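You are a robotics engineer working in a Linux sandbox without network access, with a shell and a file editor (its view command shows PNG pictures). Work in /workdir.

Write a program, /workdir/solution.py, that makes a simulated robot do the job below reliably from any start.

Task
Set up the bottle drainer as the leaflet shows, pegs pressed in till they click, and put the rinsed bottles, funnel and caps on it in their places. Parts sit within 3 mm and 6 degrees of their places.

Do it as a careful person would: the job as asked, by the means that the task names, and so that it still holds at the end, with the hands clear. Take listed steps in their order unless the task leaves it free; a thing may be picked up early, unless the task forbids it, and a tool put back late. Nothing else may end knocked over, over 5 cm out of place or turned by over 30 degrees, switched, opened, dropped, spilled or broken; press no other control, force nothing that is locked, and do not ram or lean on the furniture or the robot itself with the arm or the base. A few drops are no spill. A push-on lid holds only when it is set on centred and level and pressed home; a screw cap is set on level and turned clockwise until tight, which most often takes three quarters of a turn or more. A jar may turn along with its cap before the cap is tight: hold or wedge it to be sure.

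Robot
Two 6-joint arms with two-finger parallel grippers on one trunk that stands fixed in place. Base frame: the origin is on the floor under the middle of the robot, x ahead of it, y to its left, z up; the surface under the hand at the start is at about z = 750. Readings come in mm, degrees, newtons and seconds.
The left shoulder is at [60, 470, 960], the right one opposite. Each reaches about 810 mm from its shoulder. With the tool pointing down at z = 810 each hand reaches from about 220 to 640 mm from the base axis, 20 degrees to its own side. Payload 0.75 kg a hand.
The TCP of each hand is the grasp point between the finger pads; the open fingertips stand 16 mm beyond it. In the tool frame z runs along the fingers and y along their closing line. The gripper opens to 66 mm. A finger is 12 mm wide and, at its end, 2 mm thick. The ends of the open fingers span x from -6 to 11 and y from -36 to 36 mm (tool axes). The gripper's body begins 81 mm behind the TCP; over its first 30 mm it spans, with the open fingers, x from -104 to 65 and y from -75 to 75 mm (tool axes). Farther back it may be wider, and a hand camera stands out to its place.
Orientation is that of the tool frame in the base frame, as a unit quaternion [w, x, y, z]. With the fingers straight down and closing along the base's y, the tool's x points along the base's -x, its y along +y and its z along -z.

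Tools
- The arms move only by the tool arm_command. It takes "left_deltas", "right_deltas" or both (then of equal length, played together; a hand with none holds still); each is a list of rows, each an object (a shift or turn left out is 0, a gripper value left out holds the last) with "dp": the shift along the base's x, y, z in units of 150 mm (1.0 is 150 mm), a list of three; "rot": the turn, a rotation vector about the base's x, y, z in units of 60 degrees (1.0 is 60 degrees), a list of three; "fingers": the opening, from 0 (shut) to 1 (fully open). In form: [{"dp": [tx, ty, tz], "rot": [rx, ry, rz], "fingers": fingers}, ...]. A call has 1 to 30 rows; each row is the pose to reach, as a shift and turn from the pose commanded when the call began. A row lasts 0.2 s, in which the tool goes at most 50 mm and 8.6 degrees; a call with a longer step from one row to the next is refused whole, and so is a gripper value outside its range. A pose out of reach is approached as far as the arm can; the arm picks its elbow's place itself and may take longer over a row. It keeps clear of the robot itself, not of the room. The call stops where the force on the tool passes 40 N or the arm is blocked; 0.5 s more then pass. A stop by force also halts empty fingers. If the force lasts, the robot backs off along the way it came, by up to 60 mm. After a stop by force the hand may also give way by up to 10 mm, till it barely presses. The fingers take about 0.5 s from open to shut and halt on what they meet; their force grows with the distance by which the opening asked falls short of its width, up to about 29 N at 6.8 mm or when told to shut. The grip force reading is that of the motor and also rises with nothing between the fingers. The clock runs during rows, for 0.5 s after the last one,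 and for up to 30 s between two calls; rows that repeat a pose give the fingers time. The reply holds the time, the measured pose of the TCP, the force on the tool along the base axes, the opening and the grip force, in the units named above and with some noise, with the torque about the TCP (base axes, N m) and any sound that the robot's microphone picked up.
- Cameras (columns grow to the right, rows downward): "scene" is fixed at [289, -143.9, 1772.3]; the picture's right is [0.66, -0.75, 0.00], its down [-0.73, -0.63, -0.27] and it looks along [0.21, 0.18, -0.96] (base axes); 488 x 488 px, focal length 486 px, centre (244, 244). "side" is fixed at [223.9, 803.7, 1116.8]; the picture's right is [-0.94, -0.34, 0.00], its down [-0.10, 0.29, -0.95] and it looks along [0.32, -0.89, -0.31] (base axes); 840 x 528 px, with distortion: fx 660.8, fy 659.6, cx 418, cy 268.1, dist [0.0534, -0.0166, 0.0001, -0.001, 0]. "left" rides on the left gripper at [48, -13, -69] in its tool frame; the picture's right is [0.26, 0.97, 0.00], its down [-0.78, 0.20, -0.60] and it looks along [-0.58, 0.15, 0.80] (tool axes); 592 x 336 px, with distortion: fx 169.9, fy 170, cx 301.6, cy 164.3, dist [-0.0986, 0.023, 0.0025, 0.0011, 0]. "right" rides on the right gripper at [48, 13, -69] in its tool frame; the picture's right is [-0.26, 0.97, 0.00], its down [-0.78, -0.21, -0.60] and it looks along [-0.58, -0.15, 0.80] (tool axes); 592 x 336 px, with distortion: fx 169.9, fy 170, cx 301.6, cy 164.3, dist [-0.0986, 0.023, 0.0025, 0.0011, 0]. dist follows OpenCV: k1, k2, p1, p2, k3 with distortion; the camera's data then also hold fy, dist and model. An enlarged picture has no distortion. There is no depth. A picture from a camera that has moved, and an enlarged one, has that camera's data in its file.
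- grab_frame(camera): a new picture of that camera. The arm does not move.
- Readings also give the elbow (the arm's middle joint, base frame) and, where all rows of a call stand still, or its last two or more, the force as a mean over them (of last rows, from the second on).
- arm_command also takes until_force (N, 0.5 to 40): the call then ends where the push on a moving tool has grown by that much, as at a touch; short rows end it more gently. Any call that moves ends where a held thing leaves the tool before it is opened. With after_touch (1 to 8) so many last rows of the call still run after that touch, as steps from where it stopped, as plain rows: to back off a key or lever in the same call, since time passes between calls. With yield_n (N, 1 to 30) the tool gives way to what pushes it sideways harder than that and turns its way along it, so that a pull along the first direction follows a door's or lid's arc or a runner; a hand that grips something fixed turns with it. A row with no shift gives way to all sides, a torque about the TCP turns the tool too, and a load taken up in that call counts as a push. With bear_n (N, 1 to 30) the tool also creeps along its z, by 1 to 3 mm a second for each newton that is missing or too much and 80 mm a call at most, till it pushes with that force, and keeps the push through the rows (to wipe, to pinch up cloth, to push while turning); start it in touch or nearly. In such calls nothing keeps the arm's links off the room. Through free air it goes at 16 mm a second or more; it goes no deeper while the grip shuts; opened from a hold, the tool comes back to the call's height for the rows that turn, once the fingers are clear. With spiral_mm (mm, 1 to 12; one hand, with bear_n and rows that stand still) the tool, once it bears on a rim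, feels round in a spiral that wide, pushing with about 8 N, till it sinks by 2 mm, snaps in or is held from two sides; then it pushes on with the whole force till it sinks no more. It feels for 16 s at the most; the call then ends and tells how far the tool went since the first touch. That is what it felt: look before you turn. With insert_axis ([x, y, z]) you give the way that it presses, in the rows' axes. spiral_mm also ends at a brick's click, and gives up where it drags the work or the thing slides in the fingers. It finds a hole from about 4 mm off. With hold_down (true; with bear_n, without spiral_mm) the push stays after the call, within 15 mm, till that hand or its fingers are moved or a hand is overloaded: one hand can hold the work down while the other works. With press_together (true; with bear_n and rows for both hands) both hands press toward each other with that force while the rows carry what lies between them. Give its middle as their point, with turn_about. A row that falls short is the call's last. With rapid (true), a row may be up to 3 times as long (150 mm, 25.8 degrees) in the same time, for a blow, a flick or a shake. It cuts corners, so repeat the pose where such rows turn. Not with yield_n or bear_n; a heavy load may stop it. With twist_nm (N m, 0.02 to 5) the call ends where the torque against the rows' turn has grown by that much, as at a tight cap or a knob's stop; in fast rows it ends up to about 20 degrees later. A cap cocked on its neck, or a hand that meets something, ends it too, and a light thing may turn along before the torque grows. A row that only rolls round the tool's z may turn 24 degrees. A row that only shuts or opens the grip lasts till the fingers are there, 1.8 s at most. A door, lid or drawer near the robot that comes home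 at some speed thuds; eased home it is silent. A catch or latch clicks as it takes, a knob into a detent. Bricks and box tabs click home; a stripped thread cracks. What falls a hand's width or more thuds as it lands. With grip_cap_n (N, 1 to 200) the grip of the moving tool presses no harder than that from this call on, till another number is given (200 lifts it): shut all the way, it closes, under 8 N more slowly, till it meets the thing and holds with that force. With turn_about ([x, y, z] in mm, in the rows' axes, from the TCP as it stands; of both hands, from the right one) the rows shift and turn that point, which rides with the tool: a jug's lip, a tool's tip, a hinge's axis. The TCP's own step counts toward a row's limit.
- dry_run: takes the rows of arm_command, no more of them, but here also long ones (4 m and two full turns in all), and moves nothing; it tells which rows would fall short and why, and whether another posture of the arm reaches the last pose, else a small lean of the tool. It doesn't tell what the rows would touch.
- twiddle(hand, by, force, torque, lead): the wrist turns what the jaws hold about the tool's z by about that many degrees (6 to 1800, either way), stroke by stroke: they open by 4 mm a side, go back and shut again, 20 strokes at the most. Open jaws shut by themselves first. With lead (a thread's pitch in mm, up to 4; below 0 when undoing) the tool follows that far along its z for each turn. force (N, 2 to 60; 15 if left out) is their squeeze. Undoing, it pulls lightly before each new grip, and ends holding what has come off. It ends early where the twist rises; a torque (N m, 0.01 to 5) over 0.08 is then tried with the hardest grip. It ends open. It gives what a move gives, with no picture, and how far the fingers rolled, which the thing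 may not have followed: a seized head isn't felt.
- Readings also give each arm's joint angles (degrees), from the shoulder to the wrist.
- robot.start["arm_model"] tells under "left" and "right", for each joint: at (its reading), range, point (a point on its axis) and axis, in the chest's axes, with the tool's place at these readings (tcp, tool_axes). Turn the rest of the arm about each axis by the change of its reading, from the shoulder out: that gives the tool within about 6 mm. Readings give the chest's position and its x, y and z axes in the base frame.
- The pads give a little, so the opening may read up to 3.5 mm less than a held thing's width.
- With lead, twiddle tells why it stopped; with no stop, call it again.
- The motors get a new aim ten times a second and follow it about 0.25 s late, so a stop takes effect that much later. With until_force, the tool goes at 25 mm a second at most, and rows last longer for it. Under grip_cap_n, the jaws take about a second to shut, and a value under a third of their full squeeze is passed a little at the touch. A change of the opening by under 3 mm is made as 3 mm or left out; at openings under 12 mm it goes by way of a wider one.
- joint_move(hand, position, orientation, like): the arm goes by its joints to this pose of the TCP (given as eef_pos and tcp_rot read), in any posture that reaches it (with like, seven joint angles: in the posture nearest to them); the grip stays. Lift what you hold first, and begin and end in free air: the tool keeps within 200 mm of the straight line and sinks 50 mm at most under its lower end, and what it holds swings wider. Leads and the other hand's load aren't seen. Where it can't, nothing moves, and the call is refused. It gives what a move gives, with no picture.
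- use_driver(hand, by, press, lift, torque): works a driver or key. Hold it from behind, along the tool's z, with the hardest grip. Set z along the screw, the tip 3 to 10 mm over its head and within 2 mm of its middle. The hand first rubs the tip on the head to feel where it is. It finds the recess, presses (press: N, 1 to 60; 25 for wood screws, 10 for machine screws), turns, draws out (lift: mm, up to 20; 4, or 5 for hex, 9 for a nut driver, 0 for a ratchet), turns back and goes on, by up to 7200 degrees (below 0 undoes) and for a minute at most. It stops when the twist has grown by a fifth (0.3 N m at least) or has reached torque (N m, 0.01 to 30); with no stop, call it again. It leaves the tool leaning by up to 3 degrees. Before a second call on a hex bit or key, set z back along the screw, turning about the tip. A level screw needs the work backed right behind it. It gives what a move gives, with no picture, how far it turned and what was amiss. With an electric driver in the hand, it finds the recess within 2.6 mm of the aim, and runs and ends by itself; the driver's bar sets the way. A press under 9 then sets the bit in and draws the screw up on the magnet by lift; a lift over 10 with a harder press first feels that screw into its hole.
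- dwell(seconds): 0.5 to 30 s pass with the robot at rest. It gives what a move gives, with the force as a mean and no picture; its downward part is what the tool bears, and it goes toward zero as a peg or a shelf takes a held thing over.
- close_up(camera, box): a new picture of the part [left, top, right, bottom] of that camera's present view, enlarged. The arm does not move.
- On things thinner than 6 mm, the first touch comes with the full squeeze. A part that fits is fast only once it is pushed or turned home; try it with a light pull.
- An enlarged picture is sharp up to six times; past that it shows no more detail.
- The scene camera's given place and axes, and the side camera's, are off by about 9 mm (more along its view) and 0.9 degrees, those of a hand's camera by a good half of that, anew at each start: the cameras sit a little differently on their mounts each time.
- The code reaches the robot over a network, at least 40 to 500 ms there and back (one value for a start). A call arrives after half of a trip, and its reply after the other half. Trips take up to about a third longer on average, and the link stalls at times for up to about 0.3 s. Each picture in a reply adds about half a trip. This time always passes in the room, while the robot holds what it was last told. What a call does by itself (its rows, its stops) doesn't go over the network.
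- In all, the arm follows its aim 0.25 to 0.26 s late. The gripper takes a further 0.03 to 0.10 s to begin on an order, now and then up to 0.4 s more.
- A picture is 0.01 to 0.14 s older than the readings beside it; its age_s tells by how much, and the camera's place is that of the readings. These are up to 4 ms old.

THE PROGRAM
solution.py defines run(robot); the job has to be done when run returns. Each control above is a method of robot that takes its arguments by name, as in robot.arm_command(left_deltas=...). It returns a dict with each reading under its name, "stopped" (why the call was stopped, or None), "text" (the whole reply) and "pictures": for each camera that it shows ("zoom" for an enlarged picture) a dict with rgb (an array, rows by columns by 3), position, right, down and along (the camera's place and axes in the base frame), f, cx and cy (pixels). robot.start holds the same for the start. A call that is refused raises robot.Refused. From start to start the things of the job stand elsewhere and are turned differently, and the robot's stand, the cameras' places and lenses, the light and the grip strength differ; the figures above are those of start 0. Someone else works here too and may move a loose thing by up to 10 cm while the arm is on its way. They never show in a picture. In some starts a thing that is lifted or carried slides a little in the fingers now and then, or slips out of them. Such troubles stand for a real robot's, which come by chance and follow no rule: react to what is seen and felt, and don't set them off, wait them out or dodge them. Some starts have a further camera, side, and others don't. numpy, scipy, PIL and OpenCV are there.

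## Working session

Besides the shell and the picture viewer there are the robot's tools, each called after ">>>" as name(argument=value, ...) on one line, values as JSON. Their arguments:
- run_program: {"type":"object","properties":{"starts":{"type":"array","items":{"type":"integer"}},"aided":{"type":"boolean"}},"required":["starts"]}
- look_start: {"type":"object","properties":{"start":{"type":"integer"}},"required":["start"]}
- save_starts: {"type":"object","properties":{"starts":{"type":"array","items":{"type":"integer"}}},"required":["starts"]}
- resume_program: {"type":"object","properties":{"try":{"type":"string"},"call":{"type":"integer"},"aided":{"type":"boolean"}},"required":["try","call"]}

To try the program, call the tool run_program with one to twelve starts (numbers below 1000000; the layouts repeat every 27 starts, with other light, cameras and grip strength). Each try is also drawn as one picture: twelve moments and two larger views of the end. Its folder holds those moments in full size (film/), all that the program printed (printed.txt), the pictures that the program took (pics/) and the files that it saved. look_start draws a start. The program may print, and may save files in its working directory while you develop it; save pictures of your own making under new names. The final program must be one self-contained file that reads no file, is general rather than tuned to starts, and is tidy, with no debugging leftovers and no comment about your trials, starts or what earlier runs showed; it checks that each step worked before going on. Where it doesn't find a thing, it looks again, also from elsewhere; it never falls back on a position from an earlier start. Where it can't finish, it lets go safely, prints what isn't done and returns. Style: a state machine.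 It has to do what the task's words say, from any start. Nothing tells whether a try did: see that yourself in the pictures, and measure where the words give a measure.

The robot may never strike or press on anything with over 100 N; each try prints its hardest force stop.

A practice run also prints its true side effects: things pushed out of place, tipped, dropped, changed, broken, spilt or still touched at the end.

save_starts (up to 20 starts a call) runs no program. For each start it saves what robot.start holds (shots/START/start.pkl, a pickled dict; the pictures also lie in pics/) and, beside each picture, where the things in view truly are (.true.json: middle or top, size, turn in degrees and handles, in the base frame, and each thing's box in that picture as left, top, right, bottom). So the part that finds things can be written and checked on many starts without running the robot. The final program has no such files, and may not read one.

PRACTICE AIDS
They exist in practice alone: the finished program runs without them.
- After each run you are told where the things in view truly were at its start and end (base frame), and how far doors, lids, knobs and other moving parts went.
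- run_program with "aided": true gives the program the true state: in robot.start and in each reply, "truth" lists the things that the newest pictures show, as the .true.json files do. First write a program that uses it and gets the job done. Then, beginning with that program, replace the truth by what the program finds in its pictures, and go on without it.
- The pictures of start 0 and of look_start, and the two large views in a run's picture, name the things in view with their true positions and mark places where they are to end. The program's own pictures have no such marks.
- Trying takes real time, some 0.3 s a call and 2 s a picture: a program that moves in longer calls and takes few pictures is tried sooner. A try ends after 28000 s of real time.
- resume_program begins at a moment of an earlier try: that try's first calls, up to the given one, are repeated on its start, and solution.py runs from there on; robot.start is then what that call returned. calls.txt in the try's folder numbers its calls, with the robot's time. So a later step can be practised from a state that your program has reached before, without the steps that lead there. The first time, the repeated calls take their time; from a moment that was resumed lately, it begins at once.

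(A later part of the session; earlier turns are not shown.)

```bash
cd /workdir; cat dev/hooks.py dev/all.py; cat src/b_shapes.py | sed -n 1,210p
```

```text
# ---- development hooks
import pickle,time,traceback,os
np.set_printoptions(precision=2,suppress=True,linewidth=200)
class G: fits=[]; views=[]; calls=[]; job=None; t=0; n=0; truth={}; resume=None; lines=[]; summary=[]; most=14; loud=False
G.drop=0; G.plan=None; G.state=None
def inject(name,kw):
    j=G.job
    if not G.drop or name!='arm_command' or not j or not j.arm or not j.arm.held or G.state not in('align','hand_over','relay'): return False
    if G.plan is None:
        rng=np.random.default_rng(int(abs(j.left.robot.start['left_eef_pos'][0])*10)+G.seed)
        G.plan={t.name:int(rng.integers(0,24)) for t in j.room.things if rng.random()<G.drop*G.kinds.get(t.shape.kind,1)}
    rows=kw.get(j.arm.name+'_deltas'); t=j.arm.held.name
    if rows is None or t not in G.plan or 'fingers' in rows[0]: return False
    if G.plan[t]>=len(rows): G.plan[t]-=len(rows); return False
    k=G.plan.pop(t); del rows[k+2:]
    for r in rows[k:]: r['fingers']=min(1,(j.arm.held.shape.width+14)/66)
    G.summary.append(f'{G.n} DROP {t}'); return True
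class Spy:
    def __init__(s,r): s.r=r; s.start=r.start; s.Refused=r.Refused
    def __getattr__(s,name):
        def call(**kw):
            G.n+=1; cut=inject(name,kw); r=getattr(s.r,name)(**kw); G.t=r.get('time',G.t)
            if cut: r=dict(r,stopped='INJECTED drop')
            if r.get('truth'): G.truth=r['truth']
            if name in('arm_command','joint_move'):
                extra=[l for l in r['text'].split('\n') if not l.startswith(('left','right','time','chest'))]
                if any(extra): say('  reply:',' | '.join(extra))
            else: G.pic=r.get('pictures')
            return r
        return call
def say(*a):
    G.lines.append('[%d %.0f] '%(G.n,G.t)+' '.join(map(str,a)))
    if G.loud or os.environ.get('LOUD'): print(G.lines[-1],flush=True)
_look=Eyes.look
def look(s,camera,*a,**k):
    v=_look(s,camera,*a,**k); v.id=len(G.views)
    G.views.append(dict(n=G.n,camera=camera,jpg=cv2.imencode('.png',v.raw)[1],lens=v.lens,q={h:x.q.copy() for h,x in s.arms.items()},opening={h:x.opening for h,x in s.arms.items()},truth=G.truth,pose=v.pose.copy()))
    return v
Eyes.look=look
_fit=Fit.__init__
def fit(s,views,shape,colour,guess,spread,about=None,reach=6.,squeeze=np.eye(4),floor=0.):
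    _fit(s,views,shape,colour,guess,spread,about,reach,squeeze,floor)
    name=[k for k,v in globals().items() if v is shape][0]
    G.fits.append(dict(n=G.n,views=[(v.id,v.pose.copy(),cv2.imencode('.png',np.minimum(v.clear,65535).clip(0).astype(np.uint16))[1],G.job.eyes.white[v.camera].copy()) for v in views],shape=name,colour=colour,guess=guess,spread=spread,about=about,reach=reach,floor=floor,doubts=[v.doubt for v in views],squeeze=squeeze,far=s.last,pose=s.pose,support=s.support,seen=s.seen))
    say('    fit#%d'%(len(G.fits)-1),name,colour,[v.camera for v in views],'sup %.2f/%d'%(s.support,s.seen),change(guess@shift(shape.middle),s.pose@shift(shape.middle)).round(1))
Fit.__init__=fit
_send=Arm.send
def send(s,path,opening=None,**k):
    a0=s.aim.copy(); _send(s,path,opening,**k)
    G.calls.append(dict(n=G.n,t=G.t,h=s.name,path=np.array(path),a0=a0,aim=s.aim.copy(),q=s.q.copy(),way=s.way.copy(),trim=s.trim.copy(),opening=s.opening,held=s.held and s.held.name,F=s.reply[s.name+'_ft_force'],M=s.reply[s.name+'_wrist_torque'],who=traceback.extract_stack()[-2].name))
Arm.send=send
_settle=Arm.settle
def settle(s,tool,*a,**k):
    n=G.n; _settle(s,tool,*a,**k); say('    settle',s.name,G.n-n,'err',change(tool,s.tool()),'q',s.q.round(0))
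Arm.settle=settle
def state_of(j):
    return dict(arms={a.name:{k:getattr(a,k) for k in('errors','mount','aim','way','trim','grip')}|{'held':a.held and a.held.name,'engaged':a.engaged is not None} for a in j.arms},
      deck=j.room.deck,centre=j.room.centre,solids={k:[(s.pose,s.half,s.radius) for s in getattr(j.room,k)] for k in('backdrop','trays')},
      things={t.name:(t.pose,t.seat,t.slot,t.done,t.tries,t.clicked) for t in j.room.things},flags={t.name:(t.relayed,t.fallen) for t in j.room.things},scene=j.eyes.scene,white=dict(j.eyes.white),thing=j.thing and j.thing.name,arm=j.arm and j.arm.name,
      extra={k:v for k,v in vars(j).items() if isinstance(v,(np.ndarray,float,int))})
def restore(j,st):
    for a in j.arms:
        d=dict(st['arms'][a.name]); h=d.pop('held'); vars(a).update(d); a.errors=np.r_[a.errors,np.zeros(17-len(a.errors))]; a.held=h and thing(h); a.engaged=thing(st['thing']).shape if a.engaged else None
    j.room.deck=st['deck']; j.room.centre=st['centre']; j.eyes.scene=st['scene']; j.eyes.white=st['white']; vars(j).update(st['extra'])
    for k,v in st['solids'].items(): setattr(j.room,k,[Solid(*s) for s in v])
    for t in j.room.things: t.pose,t.seat,t.slot,t.done,t.tries,t.clicked=st["things"][t.name]
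    for t in j.room.things: t.relayed,t.fallen=st.get('flags',{}).get(t.name,(False,False))
    j.thing=st['thing'] and thing(st['thing']); j.arm=st['arm'] and getattr(j,st['arm'])
STATES={}
def mark(name):
    STATES[G.n]=pickle.loads(pickle.dumps(dict(state_of(G.job),state=name)))
def dump(): pickle.dump(dict(views=G.views,fits=G.fits,calls=G.calls,states=STATES),open('log.pkl','wb'))
def thing(name): return [t for t in G.job.room.things if t.name==name][0]
def desc(g):
    z=g[:3,Z]; p=at(g@shift(1.5,0,6)); return 'h%.0f tilt%.0f head%.0f roll%d'%(p[Z],np.degrees(np.arccos(-z[Z])),np.degrees(np.arctan2(z[Y],z[X])),0 if g[Z,X]<=0 else 180)
def machine(j,stop=None):
    state=getattr(j,G.resume[1]['state']) if G.resume else j.start
    while state:
        name=G.state=state.__name__; mark(name)
        if stop and stop(j,name): break
        if name!='choose': say('==',name,j.thing and j.thing.name,j.arm and j.arm.held and j.arm.name+' '+desc(inv(j.arm.grip)) or '','cpu %.0f'%time.process_time())
        try: state=state()
        except (Trouble,j.left.robot.Refused) as trouble:
            say('TROUBLE',name,j.thing and j.thing.name,trouble); G.summary.append(f'{G.n} {name} {j.thing and j.thing.name}: {trouble}')
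            state=j.recover if j.troubles<G.most else None
        if name=='check' and j.thing.seat is not None:
            say('  seat',untwist(inv(j.thing.place)@j.thing.seat),'miss',np.array(j.thing.miss()))
            if not j.thing.done or state==j.straighten: G.summary.append(f'{G.n} redo {j.thing.name} {np.array(j.thing.miss())}')
        if name=='survey': say('  found',' '.join(t.name+str(carry(t.pose,[t.shape.middle])[0].round().astype(int)) if t.pose is not None else t.name+'?' for t in j.room.things if t.seat is None and t.slot is None))
        if name=='calibrate': say('  errors',j.right.errors,j.left.errors,'deck',at(j.room.deck),yaw(j.room.deck))
def dev(body):
    def run(robot):
        spy=Spy(robot)
        if G.resume:
            G.n=G.resume[0]; spy.start=dict(spy.dwell(seconds=.5)); spy.start['pictures']={c:spy.grab_frame(camera=c)['pictures'][c] for c in('scene','left','right')}
        G.job=Job(spy)
        if G.resume: restore(G.job,G.resume[1])
        try: body(G.job)
        except Exception: traceback.print_exc(file=__import__('sys').stdout); G.summary.append(traceback.format_exc()[-400:])
        finally:
            dump(); open('trace.txt','w').write('\n'.join(G.lines)+'\n')
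            print('SUMMARY done %d/18;'%sum(t.done for t in G.job.room.things),' | '.join(G.summary)[:1500])
    return run
_measure=Job.measure
def measure(j,*x):
    r=_measure(j,*x); a=j.arm; say('  measure slide %.1f'%r,'offset',j.offset().round(1),'top',j.offset([0,0,j.thing.shape.top])[:2].round(1),'turn',change(j.tool_for(np.eye(4)),a.tool())[3:].round(1)); return r
Job.measure=measure
_steer=Arm.steer
def steer(s,tool,*a,**k): _steer(s,tool,*a,**k); say('    steer',s.name,'err',change(tool,s.tool()))
Arm.steer=steer
_push=Arm.push
def push(s,aims,point,forces): _push(s,aims,point,forces); say('    push',forces[-1],'offset',G.job.offset(),'F',s.reply[s.name+'_ft_force'])
Arm.push=push
_close=Arm.close
def close(s,*a,**k):
    r=_close(s,*a,**k); say('    gripped',s.name,s.opening,'N',s.reply[s.name+'_finger_force']); return r
Arm.close=close
_creep=Arm.creep
def creep(s,tool,point,*a,**k):
    n=G.n; e=lambda:change(tool@shift(point),s.tool()@shift(point)); e0=e(); _creep(s,tool,point,*a,**k); say('    creep',G.n-n,e0[:3].round(1),'->',e().round(1))
Arm.creep=creep
_fetching=Room.fetching
def fetching(s,*a):
    m,p=_fetching(s,*a); say('    plan cost %.1f'%m.cost,m.arm.name,desc(m.grip),'passing' if p else ''); return m,p
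Room.fetching=fetching
_seated=Eyes.fit_seated
def seated(s,views,t):
    f=_seated(s,views,t); say('    seated',t.name,'sup %.2f/%d'%(f.support,f.seen),untwist(inv(s.room.deck@t.place)@f.pose).round(1)); return f
Eyes.fit_seated=seated
run=dev(machine)
# ---------------------------------------------------------------- the things

TABLE, DECK, TRAY = 750.0, 770.5, 754.0
HUES = {'teal': (180, 16, .2), 'green': (108, 30, .17), 'orange': (21.5, 7, .36), 'pink': (347, 15, .2),
        'purple': (277, 28, .15), 'yellow': (46.5, 8, .46), 'red': (7, 12, .3), 'blue': (220, 14, .2)}


def likeness(rgb, colour):
    """How well white-balanced pixels match a colour, from 0 to 1."""
    hue, strength, value = np.moveaxis(cv2.cvtColor(rgb, cv2.COLOR_RGB2HSV), -1, 0)
    if colour == 'white':
        return ramp(strength, .34, .22) * ramp(value, .42, .56)
    if colour == 'pale':
        return ramp(strength, .45, .3) * (.6 * ramp(value, .16, .28) + .4 * ramp(value, .5, .8))
    if colour == 'grey':
        return ramp(strength, .36, .2) * ramp(value, .1, .18) * ramp(value, .82, .68)
    if colour == 'black':
        return ramp(strength, .42, .3) * ramp(value, .55, .42)
    middle, width, pale = HUES[colour]
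    off = np.abs((hue - middle + 180) % 360 - 180)
    return ramp(off, 1.3 * width, .7 * width) * ramp(strength, pale - .06, pale + .06) * ramp(value, .1, .18)


class Solid:
    """A box whose upright edges are rounded, as an obstacle."""

    def __init__(self, pose, half, radius=0.0):
        self.pose, self.half, self.radius = pose, np.array(half, float), radius

    def placed(self, pose):
        return Solid(pose @ self.pose, self.half, self.radius)

    def distance(self, points):
        over = np.abs((points - at(self.pose)) @ self.pose[:3, :3]) - self.half
        x, y, z = over[..., X] + self.radius, over[..., Y] + self.radius, over[..., Z]
        side = np.hypot(np.maximum(x, 0), np.maximum(y, 0)) + np.minimum(np.maximum(x, y), 0) - self.radius
        return np.hypot(np.maximum(side, 0), np.maximum(z, 0)) + np.minimum(np.maximum(side, z), 0)


def block(xs, ys, zs):
    limits = np.array([xs, ys, zs], float)
    return Solid(shift(limits.mean(1)), (limits[:, 1] - limits[:, 0]) / 2)


def open_box(x, y, wall, low, floor, rim):
    solids = [block((-x, x), (-y, y), (low, floor))]
    for way in (1, -1):
        solids.append(block(sorted((way * x, way * (x - wall))), (-y, y), (low, rim)))
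        solids.append(block((-x, x), sorted((way * y, way * (y - wall))), (low, rim)))
    return solids


class Piece:
    """A convex body, given by cross-sections (height, half depth, half width, squareness)."""

    def __init__(self, sections, y=0.0):
        angle = np.radians(np.arange(0, 360, 7.5))
        circle = np.c_[np.cos(angle), np.sin(angle)]
        rings = [np.c_[circle / np.linalg.norm(circle, power, axis=1)[:, None] * [a, b] + [0, y], z + 0 * angle]
                 for z, a, b, power in sections]
        self.corners = np.concatenate(rings)
        self.solids, self.balls = [], []
        for low, high in zip(sections, sections[1:]):
            cuts = np.linspace(low, high, 2 + int(abs(high[2] - low[2]) // 7))
            for (z0, a0, b0, _), (z1, a1, b1, power) in zip(cuts, cuts[1:]):
                a, b = max(a0, a1), max(b0, b1)
                self.solids.append(Solid(shift(0, y, (z0 + z1) / 2), (a, b, (z1 - z0) / 2), a * min(1, 2.2 / power)))
        heights, depths, widths = np.array(sections, float).T[:3]
        for z in np.linspace(heights[0], heights[-1], 2 + int(np.ptp(heights) // 7)):
            a, b = np.interp(z, heights, depths), np.interp(z, heights, widths)
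            size = min(a, 4.0)
            count = 1 if b < 6 else int(b // 2) + 4
            turn = np.arange(count) * 2 * np.pi / count
            size = a if count == 1 else size
            height = np.clip(z, heights[0] + size, max(heights[-1] - size, heights[0] + size))
            self.balls += [((a - size) * np.cos(t), y + (b - size) * np.sin(t), height, size) for t in turn]


class Slab:
    """A box. Unless it is whole, it is recognised by its top face."""

    def __init__(self, half_x, half_y, low, high, whole=False):
        xs, ys = np.linspace(-half_x, half_x, 9), np.linspace(-half_y, half_y, 13)
        zs = [low, high] if whole else [high]
        self.corners = np.r_[grid(xs, ys[[0, -1]], zs), grid(xs[[0, -1]], ys, zs)]
        self.solids = [block((-half_x, half_x), (-half_y, half_y), (low, high))]
        self.balls = grid([5 - half_x, half_x - 5], np.linspace(5 - half_y, half_y - 5, 21), [low + 5], [5])


def turned(*profile, y=0.0):
    return Piece([(z, radius, radius, 2) for z, radius in profile], y)


class Shape:
    """A thing's form. Its z points up when it is in its place; turns are those that leave it the same.

    marks are level edges within its contour: points, and directions from the light side to the dark one.
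    """

    def __init__(self, kind, pieces, turns, width=0.0, marks=None):
        self.kind, self.pieces, self.width, self.marks = kind, pieces, width, marks
        self.size_doubt = {'bottle': .015, 'cap': .015, 'funnel': .01, 'peg': .01, 'rail': .005}.get(kind, 0)
        self.turns = spin(Z, np.arange(turns) * 360.0 / turns)
        self.round, self.soft = turns > 2, kind in ('bottle', 'cap')
        self.solids = [solid for piece in pieces for solid in piece.solids]
        self.balls = np.concatenate([piece.balls for piece in pieces])
        self.corners = np.concatenate([piece.corners for piece in pieces])
        self.top = self.corners[:, Z].max()
        self.middle = (self.corners.min(0) + self.corners.max(0)) / 2

    def apart(self, first, second):
        """How far the thing's surface moves at most from one pose to another."""
        return norm(carry(first, self.corners) - carry(second, self.corners)).max()

    def labelled(self, points):
        """Which of some points on the surface a label may cover."""
        return ((self.kind == 'bottle') & (points[:, Z] > 32) & (points[:, Z] < self.top - 9)
                & (np.abs(points[:, Y]) < .4 * self.width))


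def ring_marks(centre, radius, way, count=16):
    out = spin(Z, np.arange(count) * 360 / count)[:, :3, X]
    return np.c_[centre + radius * out, way * out]


def peg(length):
    return Shape('peg', [turned((-12, 2.8), (-10, 3.9), (0, 3.9)), turned((0, 8), (3, 8), (6.5, 4.6)),
                         turned((6, 4.6), (length - 4.5, 4.6), (length, 2.7))], 24, 9)


def bottle(length, depth, width):
    a, b = depth / 2, width / 2
    body = Piece([(12.4, 11.5, 11.5, 2), (18.7, a - 1, b - 3.6, 2.3), (27, a, b, 2.7),
                  (length - 2, a, b, 2.7), (length, a - 2, b - 2, 2.7)])
    return Shape('bottle', [turned((0, 11.5), (13, 11.5)), body], 2, width)


def deck_marks():
    """The edges of the print on the deck."""
    rings = [ring_marks(hole, radius, way) for hole in HOLES for radius, way in ((10.2, -1), (8, 1), (4.4, -1))]
    lines = [grid(np.linspace(-32, 80, 10), [y - 2 * way], [0], [0], [way], [0])
             for y in np.outer([1, -1], [27.8, 41, 54.2]).ravel() for way in (1, -1)]
    return np.concatenate(rings + lines)


def rail_marks():
    """The long edges of the rail's top."""
    return np.concatenate([grid([16.8 * way], np.arange(-105, 106, 5), [RAIL_HEIGHT], [way], [0], [0])
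                           for way in (1, -1)])


HOLES = grid([58, -8], [82, 0, -82], [0])
STUDS = [88.0, 44.0, 0.0, -44.0, -88.0]
TROUGH_X, TROUGH_DEPTH, RAIL_HEIGHT = -70.0, 8.0, 16.0
DRAINER = Shape('drainer', [Slab(98.2, 128.2, 0, 5)], 1, 11, deck_marks())
LONG_PEG, SHORT_PEG = peg(132), peg(96)
BIG_BOTTLE, SMALL_BOTTLE = bottle(121, 34.4, 48), bottle(85, 31.4, 40)
FUNNEL = Shape('funnel', [turned((0, 28.5), (6, 28.5), (38, 9)), turned((37, 9), (66, 9))], 24, 18)
CAP = Shape('cap', [turned((0, 14.7), (16.5, 14.7), (18, 13.3))], 24, 29.5, ring_marks([0, 0, 18], 13.3, 1, 56))
RAIL = Shape('rail', [Slab(16.8, 109.8, 0, RAIL_HEIGHT, whole=True)]
             + [turned((16, 7), (26, 7), (29, 5), y=y) for y in STUDS], 2, 14, rail_marks())
HOLDER = Shape('holder', [Slab(13, 118, -16, 0)], 2)
PARTS_TRAY = Shape('tray', [Slab(104, 131, -12, 0)], 2)
BOTTLE_TRAY = Shape('tray', [Slab(154, 123, -12, 0)], 2)
TRAY_RIM, HOLDER_TOP, MOUTH_HEIGHT = 766.0, 770.0, 14.0


class Thing:
    """A part of the job.

    place is where it belongs on the deck, on top of base, and seat where it was put there. While it is loose,
    pose is where it lies, and slot a peg's spot along the holder.
    """

    def __init__(self, name, shape, colour, place, base=None):
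        self.name, self.shape, self.colour, self.place, self.base = name, shape, colour, place, base
        self.pose = self.seat = self.slot = None
        self.done = self.clicked = self.relayed = self.fallen = False
        self.tries = 0

    def miss(self):
        """How far the seat is from the place, in mm and in degrees."""
        off = inv(self.place) @ self.seat
        ends = np.outer([0, self.shape.top], [0, 0, 1])
        turn = np.degrees(np.arccos(min(off[Z, Z], 1)))
        if not self.shape.round:
            turn = norm(untwist(off @ self.shape.turns)[:, 3:]).min()
        return norm(carry(off, ends) - ends).max(), turn

    def within(self, limits):
        return bool(np.less(self.miss(), limits).all())


def leaflet():
    """The parts in the order of the leaflet."""
    sides = 'left', 'middle', 'right'
    back = [Thing(f'{side} long peg', LONG_PEG, 'teal', shift(hole)) for side, hole in zip(sides, HOLES[:3])]
    front = [Thing(f'{side} short peg', SHORT_PEG, 'grey', shift(hole)) for side, hole in zip(sides, HOLES[3:])]
    for k, thing in enumerate(back + front):
        thing.slot = 100.0 - 40 * k
    rail = Thing('cap rail', RAIL, 'teal', shift(TROUGH_X, 0, -TROUGH_DEPTH))
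    things = back + [rail] + front + [Thing('funnel', FUNNEL, 'red', back[1].place, back[1])]
    for colour, shape, base in (('green', BIG_BOTTLE, back[2]), ('pink', BIG_BOTTLE, back[0]),
                                ('purple', SMALL_BOTTLE, front[1]), ('orange', SMALL_BOTTLE, front[0]),
                                ('yellow', SMALL_BOTTLE, front[2])):
        things.append(Thing(f'{colour} bottle', shape, colour, base.place @ shift(0, 0, MOUTH_HEIGHT), base))
    return things + [Thing(f'cap {k + 1}', CAP, 'pale', rail.place @ shift(0, y, RAIL_HEIGHT), rail)
                     for k, y in enumerate(STUDS)]
```

```bash
cd /workdir/dev; cat yawb.py; echo ------; cat yawc.py; echo ------; cat yawt.py; echo; ls ../runs/036_start150; cat e027.txt
```

```text
from replay import *
R=[]
for d in sorted(sum((glob.glob(f'/workdir/runs/{r}*') for r in sys.argv[1:]),[])):
    L=pickle.load(open(d+'/log.pkl','rb')); S=L['states']; ks=sorted(S); seen=set()
    for k,f in enumerate(L['fits']):
        st=S[max(x for x in ks if x<f['n'])]
        if 'BOTTLE' in f['shape'] and st['state'] in('check','review') and (f['n'],f['colour']) not in seen:
            seen.add((f['n'],f['colour'])); sh=globals()[f['shape']]; V=fitviews(L,k)
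            for v,db in zip(V,f['doubts']): v.doubt=db
            tr=[t for x in f['views'] for t in L['views'][x[0]]['truth'] or [] if t['name']==f"rinsed {f['colour']} bottle"]
            if not tr: continue
            g=Fit(V,sh,f['colour'],f['guess'],[3,3,2,3,3,12],None,3)
            e=lambda p:(yaw(p)-tr[0]['yaw'])%180-90
            az=[np.degrees(np.arctan2(*(at(inv(g.pose)@v.pose))[1::-1])) for v in V[1:]]; az=[abs((a+90)%180-90) for a in az]
            R.append([st['state']=='review',e(f['guess']),e(f['pose']),e(g.pose),np.sqrt(g.doubts[5,5]),*az,(tr[0]['yaw']-yaw(st['deck']))%180-90])
            if abs(R[-1][3])>2.5 or abs(R[-1][-1])>3.5: print(d[-11:],k,st['state'],f['colour'],np.array(R[-1][1:]).round(1),flush=True)
R=np.array(R)
for r in(0,1):
    Q=R[R[:,0]==r]; print(r,len(Q),'mean',Q[:,1:].mean(0),'sd',Q[:,1:].std(0))
Q=R[R[:,0]==0]
for lo,hi in((0,30),(30,60),(60,75),(75,91)):
    q=Q[(Q[:,5]>=lo)&(Q[:,5]<hi)]
    if len(q): print(lo,hi,len(q),q[:,1:5].mean(0),q[:,1:5].std(0))
------
from replay import *
size=sys.argv[1]; C=[]
for d in sorted(sum((glob.glob(f'/workdir/runs/{r}*') for r in ('019','021')),[])):
    L=pickle.load(open(d+'/log.pkl','rb')); S=L['states']; ks=sorted(S); seen=set()
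    for k,f in enumerate(L['fits']):
        st=S[max(x for x in ks if x<f['n'])]
        if f['shape']==size+'_BOTTLE' and st['state'] in('check','review') and (f['n'],f['colour']) not in seen:
            seen.add((f['n'],f['colour'])); V=fitviews(L,k)
            for v,db in zip(V,f['doubts']): v.doubt=db
            tr=[t for x in f['views'] for t in L['views'][x[0]]['truth'] or [] if t['name']==f"rinsed {f['colour']} bottle"]
            if tr and f['support']>.85: C.append((V,f['colour'],f['pose'],tr[0]['yaw'],st['state']=='review',(tr[0]['yaw']-yaw(st['deck']))%180-90))
for col in set(c[1] for c in C): y=[c[5] for c in C if c[1]==col and c[4]]; print(col,'true yaw',np.median(y).round(1),np.std(y).round(1),np.sort(y).round(0))
def mk(length,depth,width,p):
    a,b=depth/2,width/2
    body=Piece([(12.4,11.5,11.5,2),(18.7,a-1,b-3.6,2.3),(27,a,b,p),(length-2,a,b,p),(length,a-2,b-2,p)])
    return Shape('bottle',[turned((0,11.5),(13,11.5)),body],2,width)
L0,D0,W0=(121,34.4,48) if size=='BIG' else (85,31.4,40)
for dd,dw,p in [(0,0,2.55),(-.8,0,2.55),(.8,0,2.55),(0,-.8,2.55),(0,.8,2.55),(0,0,2.3),(0,0,2.8),(0,0,3.1)]:
    sh=mk(L0,D0+dd,W0+dw,p); R=[]
    for V,col,pose,ty,rev,_ in C:
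        g=Fit(V,sh,col,pose,[3,3,2,3,3,12],None,2.5); R.append([rev,(yaw(g.pose)-ty)%180-90,g.support])
    R=np.array(R); print(dd,dw,p,'check rms %.2f review rms %.2f support %.3f'%(np.sqrt((R[R[:,0]==0,1]**2).mean()),np.sqrt((R[R[:,0]==1,1]**2).mean()),R[:,2].mean()),flush=True)
------
from logv import *
for d in sorted(sum((glob.glob(f'/workdir/runs/{r}*') for r in sys.argv[1:]),[])):
    L=pickle.load(open(d+'/log.pkl','rb')); S=L['states']; ks=sorted(S); print(d[-11:])
    for col in('green','pink','purple','orange','yellow'):
        k0=[k for k in ks if S[k]['state']=='check' and S[k]['thing']==col+' bottle']
        if not k0: continue
        out=[];last=None; dy=None
        for v in L['views']:
            tr=v['truth'] or []; dd=[t for t in tr if t['name']=='bottle drainer']; dy=dd[0]['yaw'] if dd else dy
            b=[t for t in tr if t['name']==f'rinsed {col} bottle']
            if v['n']>k0[-1] and b:
                y=round((b[0]['yaw']-dy+90)%180-90)
                if y!=last:
                    st=S[max(k for k in ks if k<v['n'])]; out.append(f"{v['n']}:{st['state'][:5]}/{(st['thing'] or '')[:6]} {y}"); last=y
        if abs(float(out[0].split()[-1])-last)>=2: print('  ',col,' | '.join(out))

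calls.txt
film
film.png
log.pkl
pics
printed.txt
solution.py
trace.txt
108|523 4 -95|452 10 776 -95|587 80 844 85|573 -83 845 -98|522 87 826 85|515 5 827 84|507 -77 826 -94|580 -2 803|459 98 457 53 452 10 448 -34 445 -77|587 81 580 -1 573 -83
109|415 9 -95|345 14 776 -95|480 85 844 84|466 -79 845 -95|414 91 827 85|407 9 827 84|400 -72 827 -96|473 4 803|353 102 349 59 341 -28 345 16 337 -73|480 85 473 3 464 -79
110|395 51 -90|325 52 776 -90|453 133 844 89|452 -31 845 89|387 133 827 90|387 51 826 -91|387 -31 826 -91|452 52 803|326 141 326 97 325 52 325 9 324 -36|454 133 453 51 453 -31
111|447 -89 -87|378 -92 776 93|500 -4 845 93|510 -168 844 -87|435 -7 827 93|440 -89 827 -87|445 -171 827 -87|505 -84 803|377 -92 375 -49 381 -136 373 -6 382 -179|501 -3 505 -85 510 -167
112|470 -36 -92|400 -34 776 -92|529 44 844 89|524 -120 844 -94|463 46 827 88|461 -36 826 87|459 -117 827 -91|528 -37 803|402 12 400 -34 403 54 398 -78 396 -122|530 44 528 -38 525 -120
113|400 47 -92|330 48 776 -92|460 127 845 88|454 -37 844 87|394 129 827 87|392 47 827 88|388 -35 826 -92|456 44 803|333 137 331 92 330 50 328 4 327 -39|460 127 458 45 455 -37
114|508 -140 -94|439 -135 776 86|572 -63 845 -96|559 -227 845 -95|506 -58 826 -94|500 -140 826 -94|495 -222 826 -97|565 -144 803|442 -91 445 -48 438 -136 436 -180 432 -223|572 -62 566 -144 561 -226
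115|417 42 -91|347 44 776 -91|477 123 845 89|473 -42 845 88|410 125 826 86|408 43 827 -91|407 -40 826 -91|474 40 803|348 131 349 88 347 44 346 -1 345 -43|477 123 475 41 473 -41
116|398 8 -92|329 11 776 -92|460 87 845 88|452 -77 844 -94|393 90 827 -93|391 8 827 85|386 -75 826 -93|456 6 803|330 99 331 55 328 11 326 -34 325 -76|460 87 456 5 452 -77
117|424 -36 -91|355 -34 776 89|484 45 845 88|479 -119 844 92|417 46 827 -94|416 -36 827 87|414 -118 827 -92|482 -38 803|354 -36 355 10 357 53 353 -78 351 -121|484 45 482 -38 480 -119
118|457 -155 -97|389 -146 776 83|525 -81 845 -96|503 -244 845 -100|460 -73 827 -97|449 -154 826 -99|438 -236 827 -99|514 -163 803|394 -104 387 -148 382 -190 400 -60 377 -234|525 -81 514 -163 505 -244
119|497 -40 -86|427 -45 776 -86|549 45 844 93|560 -118 845 -89|483 42 826 94|488 -40 827 -87|493 -122 826 -87|555 -37 803|420 41 424 -2 427 -45 430 -89 433 -132|549 45 554 -36 560 -118
```

```bash
cd /workdir; cat src/c_vision.py | sed -n 1,215p; cat src/d_arm.py
```

```text
# ---------------------------------------------------------------- seeing

def camera_pose(picture):
    pose = shift(picture['position'])
    pose[:3, :3] = Rotation.from_matrix(np.transpose([picture[k] for k in ('right', 'down', 'along')])).as_matrix()
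    return pose


def lens(picture):
    return np.array([[picture['f'], 0, picture['cx'] - .5],
                     [0, picture.get('fy', picture['f']), picture['cy'] - .5], [0, 0, 1]])


class View:
    """A white-balanced picture without distortion, and where it was taken from.

    clear is the depth up to which nothing is in the way of each pixel. doubt tells how far the view may show a
    thing from where other views have it, in mm and degrees.
    """
    doubt = 0.0, 0.0

    def __init__(self, picture, pose, white):
        self.lens, self.pose, rgb = lens(picture), pose, picture['rgb']
        if 'dist' in picture:
            rgb = cv2.undistort(rgb, self.lens, np.array(picture['dist'], float))
        self.raw = rgb
        self.rgb = (rgb / np.asarray(white)).astype(np.float32)
        self.size = np.array(rgb.shape[1::-1])
        self.clear = np.full(rgb.shape[:2], np.inf, np.float32)

    def project(self, points):
        """Pixels and depths of points in the world."""
        local = (points - at(self.pose)) @ self.pose[:3, :3]
        depth = np.maximum(local[..., Z], 1e-3)
        return (local @ self.lens.T)[..., :2] / depth[..., None], depth

    def back(self, pixels, height):
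        """Where the rays through some pixels meet a level plane."""
        rays = np.c_[pixels, np.ones(len(pixels))] @ (self.pose[:3, :3] @ inv(self.lens)).T
        return at(self.pose) + rays * ((height - self.pose[2, 3]) / rays[:, Z])[:, None]

    def sample(self, pixels, image=None):
        pixels = np.clip(pixels, -1e4, 1e4).astype(np.float32)
        return cv2.remap(self.rgb if image is None else image, pixels[..., 0], pixels[..., 1], cv2.INTER_LINEAR)

    def paint(self, mask, corners):
        pixels, depth = self.project(corners)
        if (depth > 12).sum() > 2:
            hull = cv2.convexHull(np.round(pixels[depth > 12] * 16).astype(np.int32))
            cv2.fillConvexPoly(mask, hull, 1, shift=4)

    def silhouette(self, shape, pose):
        mask = np.zeros(self.clear.shape, np.uint8)
        for piece in shape.pieces:
            self.paint(mask, carry(pose, piece.corners))
        return mask

    def masked(self, cover, margin):
        view = copy.copy(self)
        view.clear = np.where(cv2.dilate(cover, np.ones((margin, margin))), 0, self.clear)
        return view

    def hide_balls(self, balls):
        pixels, depth = self.project(balls[:, :3])
        for k in np.argsort(balls[:, 3] - depth):
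            (column, row), far, radius = pixels[k], depth[k], balls[k, 3]
            if far > 2 * radius + 12 and max(abs(column), abs(row)) < 1e4:
                size = int(self.lens[0, 0] * radius / far) + 1
                cv2.circle(self.clear, (int(column), int(row)), size, far - radius - 3, -1)

    def shows(self, pixels, depth):
        inside = (pixels > 4).all(-1) & (pixels < self.size - 5).all(-1) & (depth > 20)
        column, row = np.clip(pixels, 0, self.size - 1).astype(int).T
        return inside & (depth < self.clear[row, column])


def around(shape, pose, margin):
    """Points that enclose a thing."""
    box = grid(*np.transpose([shape.corners.min(0), shape.corners.max(0)]))
    return (carry(pose, box)[:, None] + margin * np.r_[np.eye(3), -np.eye(3)]).reshape(-1, 3)


def outline(view, shape, pose, with_marks, floor=0.0):
    """Points on a thing's visible contour above a floor (in its own frame), and their normals in the picture."""
    points, ahead = [], []
    for piece in shape.pieces:
        pixels, depth = view.project(carry(pose, piece.corners))
        pixels, corners = pixels[depth > 12].astype(np.float32), piece.corners[depth > 12]
        if len(corners) < 3:
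            continue
        order = cv2.convexHull(pixels, clockwise=False, returnPoints=False)[:, 0]
        loop = corners[np.r_[order, order[0]]]
        length = np.r_[0, np.cumsum(norm(np.diff(loop, axis=0)))]
        along = np.arange(.5, length[-1] - .5, max(1.5, length[-1] / 160))
        points.append(np.transpose([np.interp(along, length, c) for c in loop.T]))
        ahead.append(np.transpose([np.interp(along + .5, length, c) - np.interp(along - .5, length, c)
                                   for c in loop.T]))
    if not points:
        return np.zeros((0, 3)), np.zeros((0, 2))
    points, ahead = np.concatenate(points), np.concatenate(ahead)
    contour = len(points)
    if with_marks and shape.marks is not None:
        eye = at(inv(pose) @ view.pose) - shape.marks[:, :3]
        facing = (eye * shape.marks[:, 3:]).sum(1) > .1 * norm(eye)
        marks = shape.marks[(eye[:, Z] > 0) & (facing | (shape is DRAINER))]
        points, ahead = np.r_[points, marks[:, :3]], np.r_[ahead, np.cross(marks[:, 3:], [0, 0, 1])]
    pixels, depth = view.project(carry(pose, points))
    tangent = view.project(carry(pose, points + .3 * ahead))[0] - pixels
    normals = tangent[:, ::-1] * [1, -1] / np.maximum(norm(tangent), 1e-9)[:, None]
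    covered = view.sample((pixels + 2 * normals)[None], view.silhouette(shape, pose))[0] > 0
    covered[contour:] = False
    keep = view.shows(pixels, depth) & ~covered & (carry(pose, points)[:, Z] > floor)
    return points[keep], normals[keep]


def find_edges(view, pixels, normals, reach, colour, lenience):
    """Looks along each normal for the edge of a colour: its offset in pixels, how sure it is, and the colour inside.

    lenience is what an edge of another colour counts, as at a label, a highlight or a shadow.
    """
    steps = np.arange(-24, 25)
    step = np.maximum(reach / 19, .3)
    lines = pixels[:, None] + (step[:, None] * steps)[..., None] * normals[:, None]
    along = (normals[:, ::-1] * [1, -1] * (.7 + 2 * step[:, None]))[:, None]
    rgb = sum(view.sample(lines + way * along) for way in (-1, 0, 1)) / 3
    alike = cv2.blur(likeness(rgb, colour), (5, 1))
    smooth = cv2.GaussianBlur(rgb, (5, 1), 1.1)
    middle = np.arange(5, 44)
    inner, outer = smooth[:, middle - 2], smooth[:, middle + 2]
    contrast = norm(inner - outer)
    peak = np.zeros(contrast.shape, bool)
    peak[:, 1:-1] = (contrast[:, 1:-1] >= contrast[:, :-2]) & (contrast[:, 1:-1] > contrast[:, 2:])
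    if colour == 'white':
        peak &= inner.min(-1) > outer.min(-1) - .12
    offsets = step[:, None] * steps[middle]
    inside, outside = alike[:, middle - 4], alike[:, middle + 4]
    score = peak * contrast / (contrast + .1) * (inside + lenience[:, None] * (1 - inside)) * (1 - .55 * outside)
    best = np.clip((score * np.exp(-.7 * (offsets / np.maximum(reach, 1.5)[:, None]) ** 2)).argmax(1), 1, 37)
    rows = np.arange(len(best))
    before, top, after = (contrast[rows, best + k] for k in (-1, 0, 1))
    fine = np.clip((before - after) / (2 * (before - 2 * top + after) - 1e-9), -.5, .5)
    return offsets[rows, best] + fine * step, score[rows, best], alike[:, 6]


Edges = namedtuple('Edges', 'view share points normals found sure scale inside')


class Fit:
    """Moves a thing's model till its contour lies on the edges in some views.

    spread tells how far the guess may be off along and about the axes of the frame `about`. Each view may have the
    thing a little elsewhere, most of all along its line of sight. pose is what they agree on and last what the last
    view makes of it. support is the share of the visible contour that was found, in which long straight stretches
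    count less; it is nil where the contour does not hold the thing's colour.
    """

    def __init__(self, views, shape, colour, guess, spread, about=None, reach=6.0, squeeze=np.eye(4), floor=0.0):
        middle = carry(guess, [shape.middle])[0]
        about = shift(middle) if about is None else about
        self.shape, self.colour, self.floor = shape, colour, floor
        self.place = lambda step: about @ twist(step) @ inv(about) @ guess @ squeeze
        shares = np.zeros((len(views), 6, len(views) + 1, 7))
        for k, view in enumerate(views):
            shares[k, :, 0, :6] = np.diag(spread)
            shares[k, :, k + 1, :6] = np.diag(np.repeat(view.doubt, 3))
            shares[k, :3, k + 1, 6] = shape.size_doubt * (middle - at(view.pose)) @ about[:3, :3]
        shares = shares.reshape(len(views), 6, -1)
        self.step, reaches = np.zeros(shares.shape[-1]), [reach]
        while reaches[-1] > 1.3:
            reaches.append(reaches[-1] * .6)
        for reach in [reach] + reaches + reaches[-1:]:
            edges = list(filter(None, (self.edges(view, share, reach) for view, share in zip(views, shares))))
            for _ in range(4):
                hits = self.improve(edges)
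        self.seen, self.support = len(hits), 0.0
        if edges:
            weights = np.concatenate([(np.abs(edge.normals @ edge.normals.T) > .9).sum(1) ** -.5 for edge in edges])
            filled = np.concatenate([edge.inside for edge in edges]).mean()
            self.support = np.average(hits, weights=weights) * ramp(filled, .15, .35)
        self.doubts = shares[0] @ inv(self.information) @ shares[0].T
        poses = self.place([spread * self.step[:6], shares[-1, :, :-1] @ self.step[:-1]]) @ inv(squeeze)
        self.pose, self.last = poses @ spin(Z, -yaw(inv(guess) @ poses[0]) * shape.round)

    def edges(self, view, share, reach):
        pose, near = self.place(share @ self.step), reach < 3
        points, normals = outline(view, self.shape, pose, near, self.floor)
        keep = near | ~self.shape.labelled(points)
        points, normals = points[keep], normals[keep]
        if not len(points):
            return None
        pixels, depth = view.project(carry(pose, points))
        reach = reach * view.lens[0, 0] / depth
        lenience = np.where(self.shape.labelled(points), 1, .3 * near)
        offsets, sure, inside = find_edges(view, pixels, normals, reach, self.colour, lenience)
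        found = pixels + offsets[:, None] * normals
        return Edges(view, share, points, normals, found, sure, np.maximum(reach / 3, .5), inside)

    def improve(self, edges):
        """One step toward the edges; tells which points of the contour lie on one."""
        hits, self.information, pull = [], np.eye(len(self.step)), self.step.copy()
        for view, share, points, normals, found, sure, scale, _ in edges:
            poses = self.place(share @ self.step + np.r_[np.zeros((1, 6)), .01 * np.eye(6)])
            misses = ((view.project(carry(poses, points))[0] - found) * normals).sum(-1)
            slope = share.T @ (misses[1:] - misses[0]) / .01
            weight = ramp(sure, .1, .5) / (1 + (misses[0] / scale) ** 2) / (scale + .5) ** 2
            self.information += (slope * weight) @ slope.T
            pull += (slope * weight) @ misses[0]
            hits += list((sure > .15) & (np.abs(misses[0]) < 1.5 * scale + .3))
        self.step = self.step - np.linalg.solve(self.information, pull)
        return hits


def best_of(fits, merit, enough):
    """The best of some fits, which are made only till one is beyond doubt."""
    best = next(fits, None)
# ---------------------------------------------------------------- the arms

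LIMITS = np.array([[-160, 160], [-95, 65], [40, 160], [-166, 166], [14, 120], [-166, 166]], float)
STIFFNESS = np.array([1.2, 3.3, 4.5, .8, .8, .5])     # N m per degree
RUN_UP = np.array([1.2, 3.5, 1.5, 1.2, 1.2, 1.2])     # from how far a joint comes to rest repeatably
NIMBLE = np.array([1, .25, 1, .5, .5, .3])            # how well a joint takes small steps
ARM_FREEDOM = np.array([1, .7, .7, 3, 2, 3, 5, 5, 7, .6, .6, .6, 1.5, 1.5, 1.5, .4, .4])
OPEN = 66.0


def links(q):
    """Frames of the six joints and of the tool, from the shoulder."""
    q = np.moveaxis(np.asarray(q, float), -1, 0)
    frames = [spin(Z, q[0])]
    for step in (spin(Y, q[1]), shift(59.55, 0, 300) @ spin(Y, q[2]), shift(0, 0, 300) @ spin(Z, q[3]),
                 spin(Y, q[4]), spin(Z, q[5]), shift(0, 0, 199.74)):
        frames.append(frames[-1] @ step)
    return frames


def angles(tool):
    """Joint angles for a tool pose from the shoulder: elbow up, wrist bent forward. NaN if out of reach."""
    wrist = at(tool) - 199.74 * tool[..., :3, Z]
    upper, offset = np.hypot(59.55, 300), np.arctan2(59.55, 300)
    cosine = (norm(wrist) ** 2 - upper ** 2 - 300 ** 2) / (600 * upper)
    bend = np.arccos(np.where(np.abs(cosine) < 1, cosine, np.nan))
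    lean = np.arctan2(norm(wrist[..., :2]), wrist[..., Z]) - np.arctan2(300 * np.sin(bend), upper + 300 * cosine)
    q = np.degrees([np.arctan2(wrist[..., Y], wrist[..., X]), lean - offset, bend + offset])
    m = spin(Y, -q[1] - q[2]) @ spin(Z, -q[0]) @ tool
    hand = np.degrees([np.arctan2(m[..., Y, Z], m[..., X, Z]), np.arccos(np.clip(m[..., Z, Z], -1, 1)),
                       np.arctan2(m[..., Z, Y], -m[..., Z, X])])
    return np.moveaxis(np.concatenate([q, hand]), 0, -1)


def torques(q, point, force, joints=6):
    """Joint torques in N m from a force at a point, which is given from the shoulder."""
    frames = links(q)
    return np.array([np.cross(point - at(frame), force) @ frame[:3, axis] / 1000 * (k < joints)
                     for k, (frame, axis) in enumerate(zip(frames, (Z, Y, Y, Z, Y, Z)))])


def give(q):
    """By how much the joints sag under the arm's weight, and by how much their friction lets them trail."""
    frames = links(q)
    loads = ((at(frames[2]), 6.5, 2), (at(frames[3]), 5.5, 3), (carry(frames[6], [[-5, 0, -90]])[0], 6.5, 6))
    torque = sum(torques(q, point, [0, 0, -weight], joints) for point, weight, joints in loads)
    return (torque * [0, .18, .075, .67, .25, 5] + [0, .11, .146, 0, -.07, 0],
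            np.abs(torque) * [0, .075, 0, 0, 0, 0] + [.15, .58, .3, .1, .18, .1])


def hand_balls(side, opening):
    """The gripper as balls (x, y, z, radius) in the tool frame."""
    balls = []
    for z in (14.5, 12, 9, 5, 0, -6, -13, -22, -33, -45, -57):
        low, high, thick = (np.interp(-z, [-16, 0, 45, 60], values) for values in
                            ([-4, -8, -26, -23], [7, 11, 26, 23], [2, 8, 27, 22]))
        radius = thick / 2
        for x in np.linspace(low + radius, high - radius, int((high - low) / thick) + 1):
            balls += [(x, way * (opening / 2 + radius), z, radius) for way in (1, -1)]
    balls += list(grid([-32, -10, 12], np.linspace(-63, 63, 8), [-81], [14]))
    balls += [(52, -13 * side, -78, 15), (32, -8 * side, -83, 9), (-100, 0, -112, 27), (-68, 0, -122, 18),
              (-45, 0, -120, 18), (-8, 0, -115, 33), (0, 0, -150, 30), (0, 0, -180, 36), (0, 0, -205, 36)]
    return np.array(balls, float)


def carry_balls(pose, balls):
    centres = carry(pose, balls[:, :3])
    return np.concatenate([centres, np.broadcast_to(balls[:, 3:], centres.shape[:-1] + (1,))], -1)


class Arm:
    """One arm. Joint angles are as they are read; poses are the true ones, after calibration."""

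    def __init__(self, robot, name):
        self.robot, self.name, self.side = robot, name, 1 if name == 'left' else -1
        self.shoulder = shift(60, 470 * self.side, 960)
        self.errors = 0 * ARM_FREEDOM   # of the joints (6), the camera's mount (6) and the base (5)
        self.sounds, self.partner = '', None
        self.read(robot.start)
        self.mount = inv(self.shoulder @ links(self.q)[-1]) @ camera_pose(robot.start['pictures'][name])
        self.mount[:3, 3] = 47.7, -12.65 * self.side, -69.3
        self.aim, self.way, self.trim = self.q.copy(), np.zeros(6), np.zeros(6)
        self.engaged = None             # the shape that the fingers are round
        self.held = self.grip = None    # the thing in the fingers and its pose in the tool frame

    def read(self, reply):
        self.reply = reply
        self.sounds += ' '.join(line for line in reply['text'].splitlines() if line.startswith('heard'))
        self.opening = reply[self.name + '_opening']
        q = np.array(reply[self.name + '_joint angles'])[[0, 1, 3, 4, 5, 6]]
        q[[0, 3, 5]] *= -self.side
        tool = shift(reply[self.name + '_eef_pos'])
        tool[:3, :3] = Rotation.from_quat(np.roll(reply[self.name + '_tcp_rot'], -1)).as_matrix()
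        poses = self.shoulder @ links(q + np.r_[np.zeros((1, 6)), .01 * np.eye(6)])[-1]
        misses = change(poses, tool) / [.1, .1, .1, .06, .06, .06]
        slope = (misses[0] - misses[1:]) / .01
        self.q = q + np.linalg.solve(slope @ slope.T + np.eye(6) / .06 ** 2, slope @ misses[0])

    def base(self, errors):
        return self.shoulder @ twist([*errors[12:], 0])

    def frames(self, q, errors=None):
        errors = self.errors if errors is None else errors
        base = self.base(errors)
        return [base @ frame for frame in links(q + errors[:6])]

    def tool(self, q=None):
        return self.frames(self.q if q is None else q)[-1]

    def load(self):
        """The pose of the held thing."""
        return self.tool() @ self.grip

    def camera(self, q=None, errors=None):
        errors = self.errors if errors is None else errors
        return self.frames(self.q if q is None else q, errors)[-1] @ self.mount @ twist(errors[6:12])

    def joints(self, tool):
        return angles(inv(self.base(self.errors)) @ tool) - self.errors[:6]

    def balls(self, q=None, opening=None, load=True):
        """The hand, what it holds and the forearm as balls in the world."""
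        frames = self.frames(self.q if q is None else q)
        hand = hand_balls(self.side, self.opening if opening is None else opening)
        if load and self.held:
            hand = np.r_[hand, carry_balls(self.grip, self.held.shape.balls)]
        forearm = grid([0], [0], np.arange(-300, -20, 45), [34])
        return np.concatenate([carry_balls(frames[-1], hand), carry_balls(frames[3], forearm)], -2)

    def send(self, path, opening=None, **options):
        """Commands a list of joint angles, in as many rows as they need."""
        rows = [self.aim]
        for q in path:
            for count in range(1, 200):
                part = np.linspace(rows[-1], q, count + 1)
                poses = links(part)[-1]
                steps = change(poses[:-1], poses[1:])
                if norm(steps[:, :3]).max() < 48 and norm(steps[:, 3:]).max() < 8.3:
                    break
            rows += list(part[1:])
        grip = {} if opening is None else {'fingers': float(np.clip(opening / OPEN, 0, 1))}
        while len(rows) > 1:
            poses = links(rows[:31])[-1]
            steps = change(poses[0], poses[1:])
            count = int(np.cumprod(norm(steps[:, 3:]) < 168).sum())
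            deltas = [dict(grip, dp=list(step[:3] / 150), rot=list(step[3:] / 60)) for step in steps[:count]]
            reply = self.robot.arm_command(**{self.name + '_deltas': deltas}, **options)
            rows = rows[count:]
            self.aim = rows[0]
            for arm in (self, self.partner):
                arm.read(reply)
            if reply['stopped'] or np.abs(self.q - self.aim - give(self.q)[0]).max() > 8:
                raise Trouble(f'the {self.name} arm did not get there: {reply["stopped"] or "it fell short"}')

    def rest_at(self, q):
        """Gives the arm an absolute aim, since a call that ends short leaves the last one unknown."""
        tool = self.shoulder @ links(q)[-1]
        like = np.insert(q * [-self.side, 1, 1, -self.side, 1, -self.side], 2, 0)
        turn = np.roll(Rotation.from_matrix(tool[:3, :3]).as_quat(), 1)
        self.aim, self.way, self.trim = q.copy(), np.zeros(6), np.zeros(6)
        try:
            self.read(self.robot.joint_move(hand=self.name, position=list(at(tool)), orientation=list(turn),
                                            like=list(like)))
        except self.robot.Refused:
            self.aim = self.q.copy()

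    def command(self, q):
        sag, trail = give(q)
        return q - sag + trail * self.way - self.trim

    def commands(self, path):
        """What takes the joints along a path, making up for sag and friction."""
        commands, last = [], self.q + self.aim - self.command(self.q)
        for q in path:
            self.way = np.clip(self.way + (q - last) / .15, -1, 1)
            commands.append(self.command(q))
            last = q
        return np.array(commands)

    def follow(self, path, opening=None):
        self.send(self.commands(path), opening)

    def line(self, start, goal, pace):
        """Joint angles along a straight line of the tool, pace mm apart."""
        path = self.joints(between(start, goal, int(norm(at(goal) - at(start)) / pace) + 1))
        if not np.isfinite(path).all() or np.abs(np.diff(np.r_[[self.q], path], axis=0)).max() > 45:
            raise Trouble(f'the {self.name} arm cannot go straight there')
        return path

    def glide(self, offset, pace=8.0):
        """Shifts the tool along a straight line."""
        self.follow(self.line(self.tool(), shift(offset) @ self.tool(), pace))

    def steer(self, tool, pace=6.0):
        """Goes straight on to a pose, and notes by how much the joints miss it."""
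        path = self.line(self.tool(), tool, pace)
        self.follow(np.r_[path, path[-1:]])
        self.trim = self.trim + .5 * np.clip(self.q - path[-1], -1, 1)

    def settle(self, tool, onward, within=1.2, rounds=2, path=(), opening=None):
        """Brings the tool to rest at a pose, each joint arriving the way that it has to go on."""
        q, ahead = self.joints(tool), self.joints(shift(onward) @ tool)
        if not np.isfinite(q + ahead).all():
            raise Trouble(f'the {self.name} arm cannot reach there')
        way = np.where(np.abs(ahead - q) > .1, np.sign(ahead - q), 1.0)
        back = -way * RUN_UP
        away = at(self.tool(q + back + 2 * give(q)[1] * way)) - at(tool)
        back += (q - ahead) * max(0, (away @ onward / norm(onward) + 3) / norm(onward))
        for _ in range(rounds):
            self.way = way
            aim = self.command(q)
            path = [waypoint - give(waypoint)[0] for waypoint in path]
            self.send(path + [aim + back * k / 6 for k in (6, 6, 5, 4, 3, 2, 1, 0, 0)], opening)
            self.trim = self.trim + .6 * np.clip(self.q - q, -1.5, 1.5)
            path = ()
            if norm(at(self.tool()) - at(tool)) < within:
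                break

    def creep(self, tool, point, within=.6, rounds=6):
        """Nudges the joints till a point in the tool frame is straight over or under where a tool pose has it."""
        weight = np.array([1, 1, .15, .6, .6, .3]) ** 2
        for _ in range(rounds):
            poses = self.tool(self.q + np.r_[np.zeros((1, 6)), .01 * np.eye(6)])
            misses = change(poses @ shift(point), tool @ shift(point))
            if norm(misses[0, :2]) < within:
                break
            slope = (misses[0] - misses[1:]) / .01
            step = np.linalg.solve(slope * weight @ slope.T + np.diag((1.2 / NIMBLE) ** 2), slope * weight @ misses[0])
            step[1] = max(step[1], 0)
            way = np.clip(self.way + step / .1, -1, 1)
            nudge, self.way = .8 * step + .7 * give(self.q)[1] * (way - self.way), way
            self.send([self.aim + nudge] * 2)
        self.trim = self.trim + self.command(self.q) - self.aim

    def push(self, aims, point, forces):
        """Commands joint angles together with the deflections that press down at a point."""
        per_newton = torques(self.q + self.errors[:6], point - at(self.shoulder), [0, 0, -1]) / STIFFNESS
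        self.send(aims + np.outer(forces, per_newton))

    def ease(self):
        """Stops pressing."""
        self.way, self.trim = np.zeros(6), np.zeros(6)
        self.send(np.linspace(self.aim, self.command(self.q), 4)[1:])

    def open(self, opening, rows=1):
        self.send([self.aim] * rows, opening)

    def close(self, shape):
        """Closes the fingers, gently on a soft thing, and tells whether they hold it."""
        self.send([self.aim], 0, grip_cap_n=14 if shape.soft else 200)
        return self.holds(shape)

    def holds(self, shape):
        least, most = (-9, .3) if shape.soft else (-3.5, 3)
        return least < self.opening - shape.width < most

    def squeeze(self, shape, pose):
        """How the fingers flatten a soft thing at a pose, in the thing's frame."""
        grip = inv(self.tool()) @ pose
        return inv(grip) @ np.diag([1, min(1, (self.opening + 1.2) / shape.width) if shape.soft else 1, 1, 1]) @ grip
```

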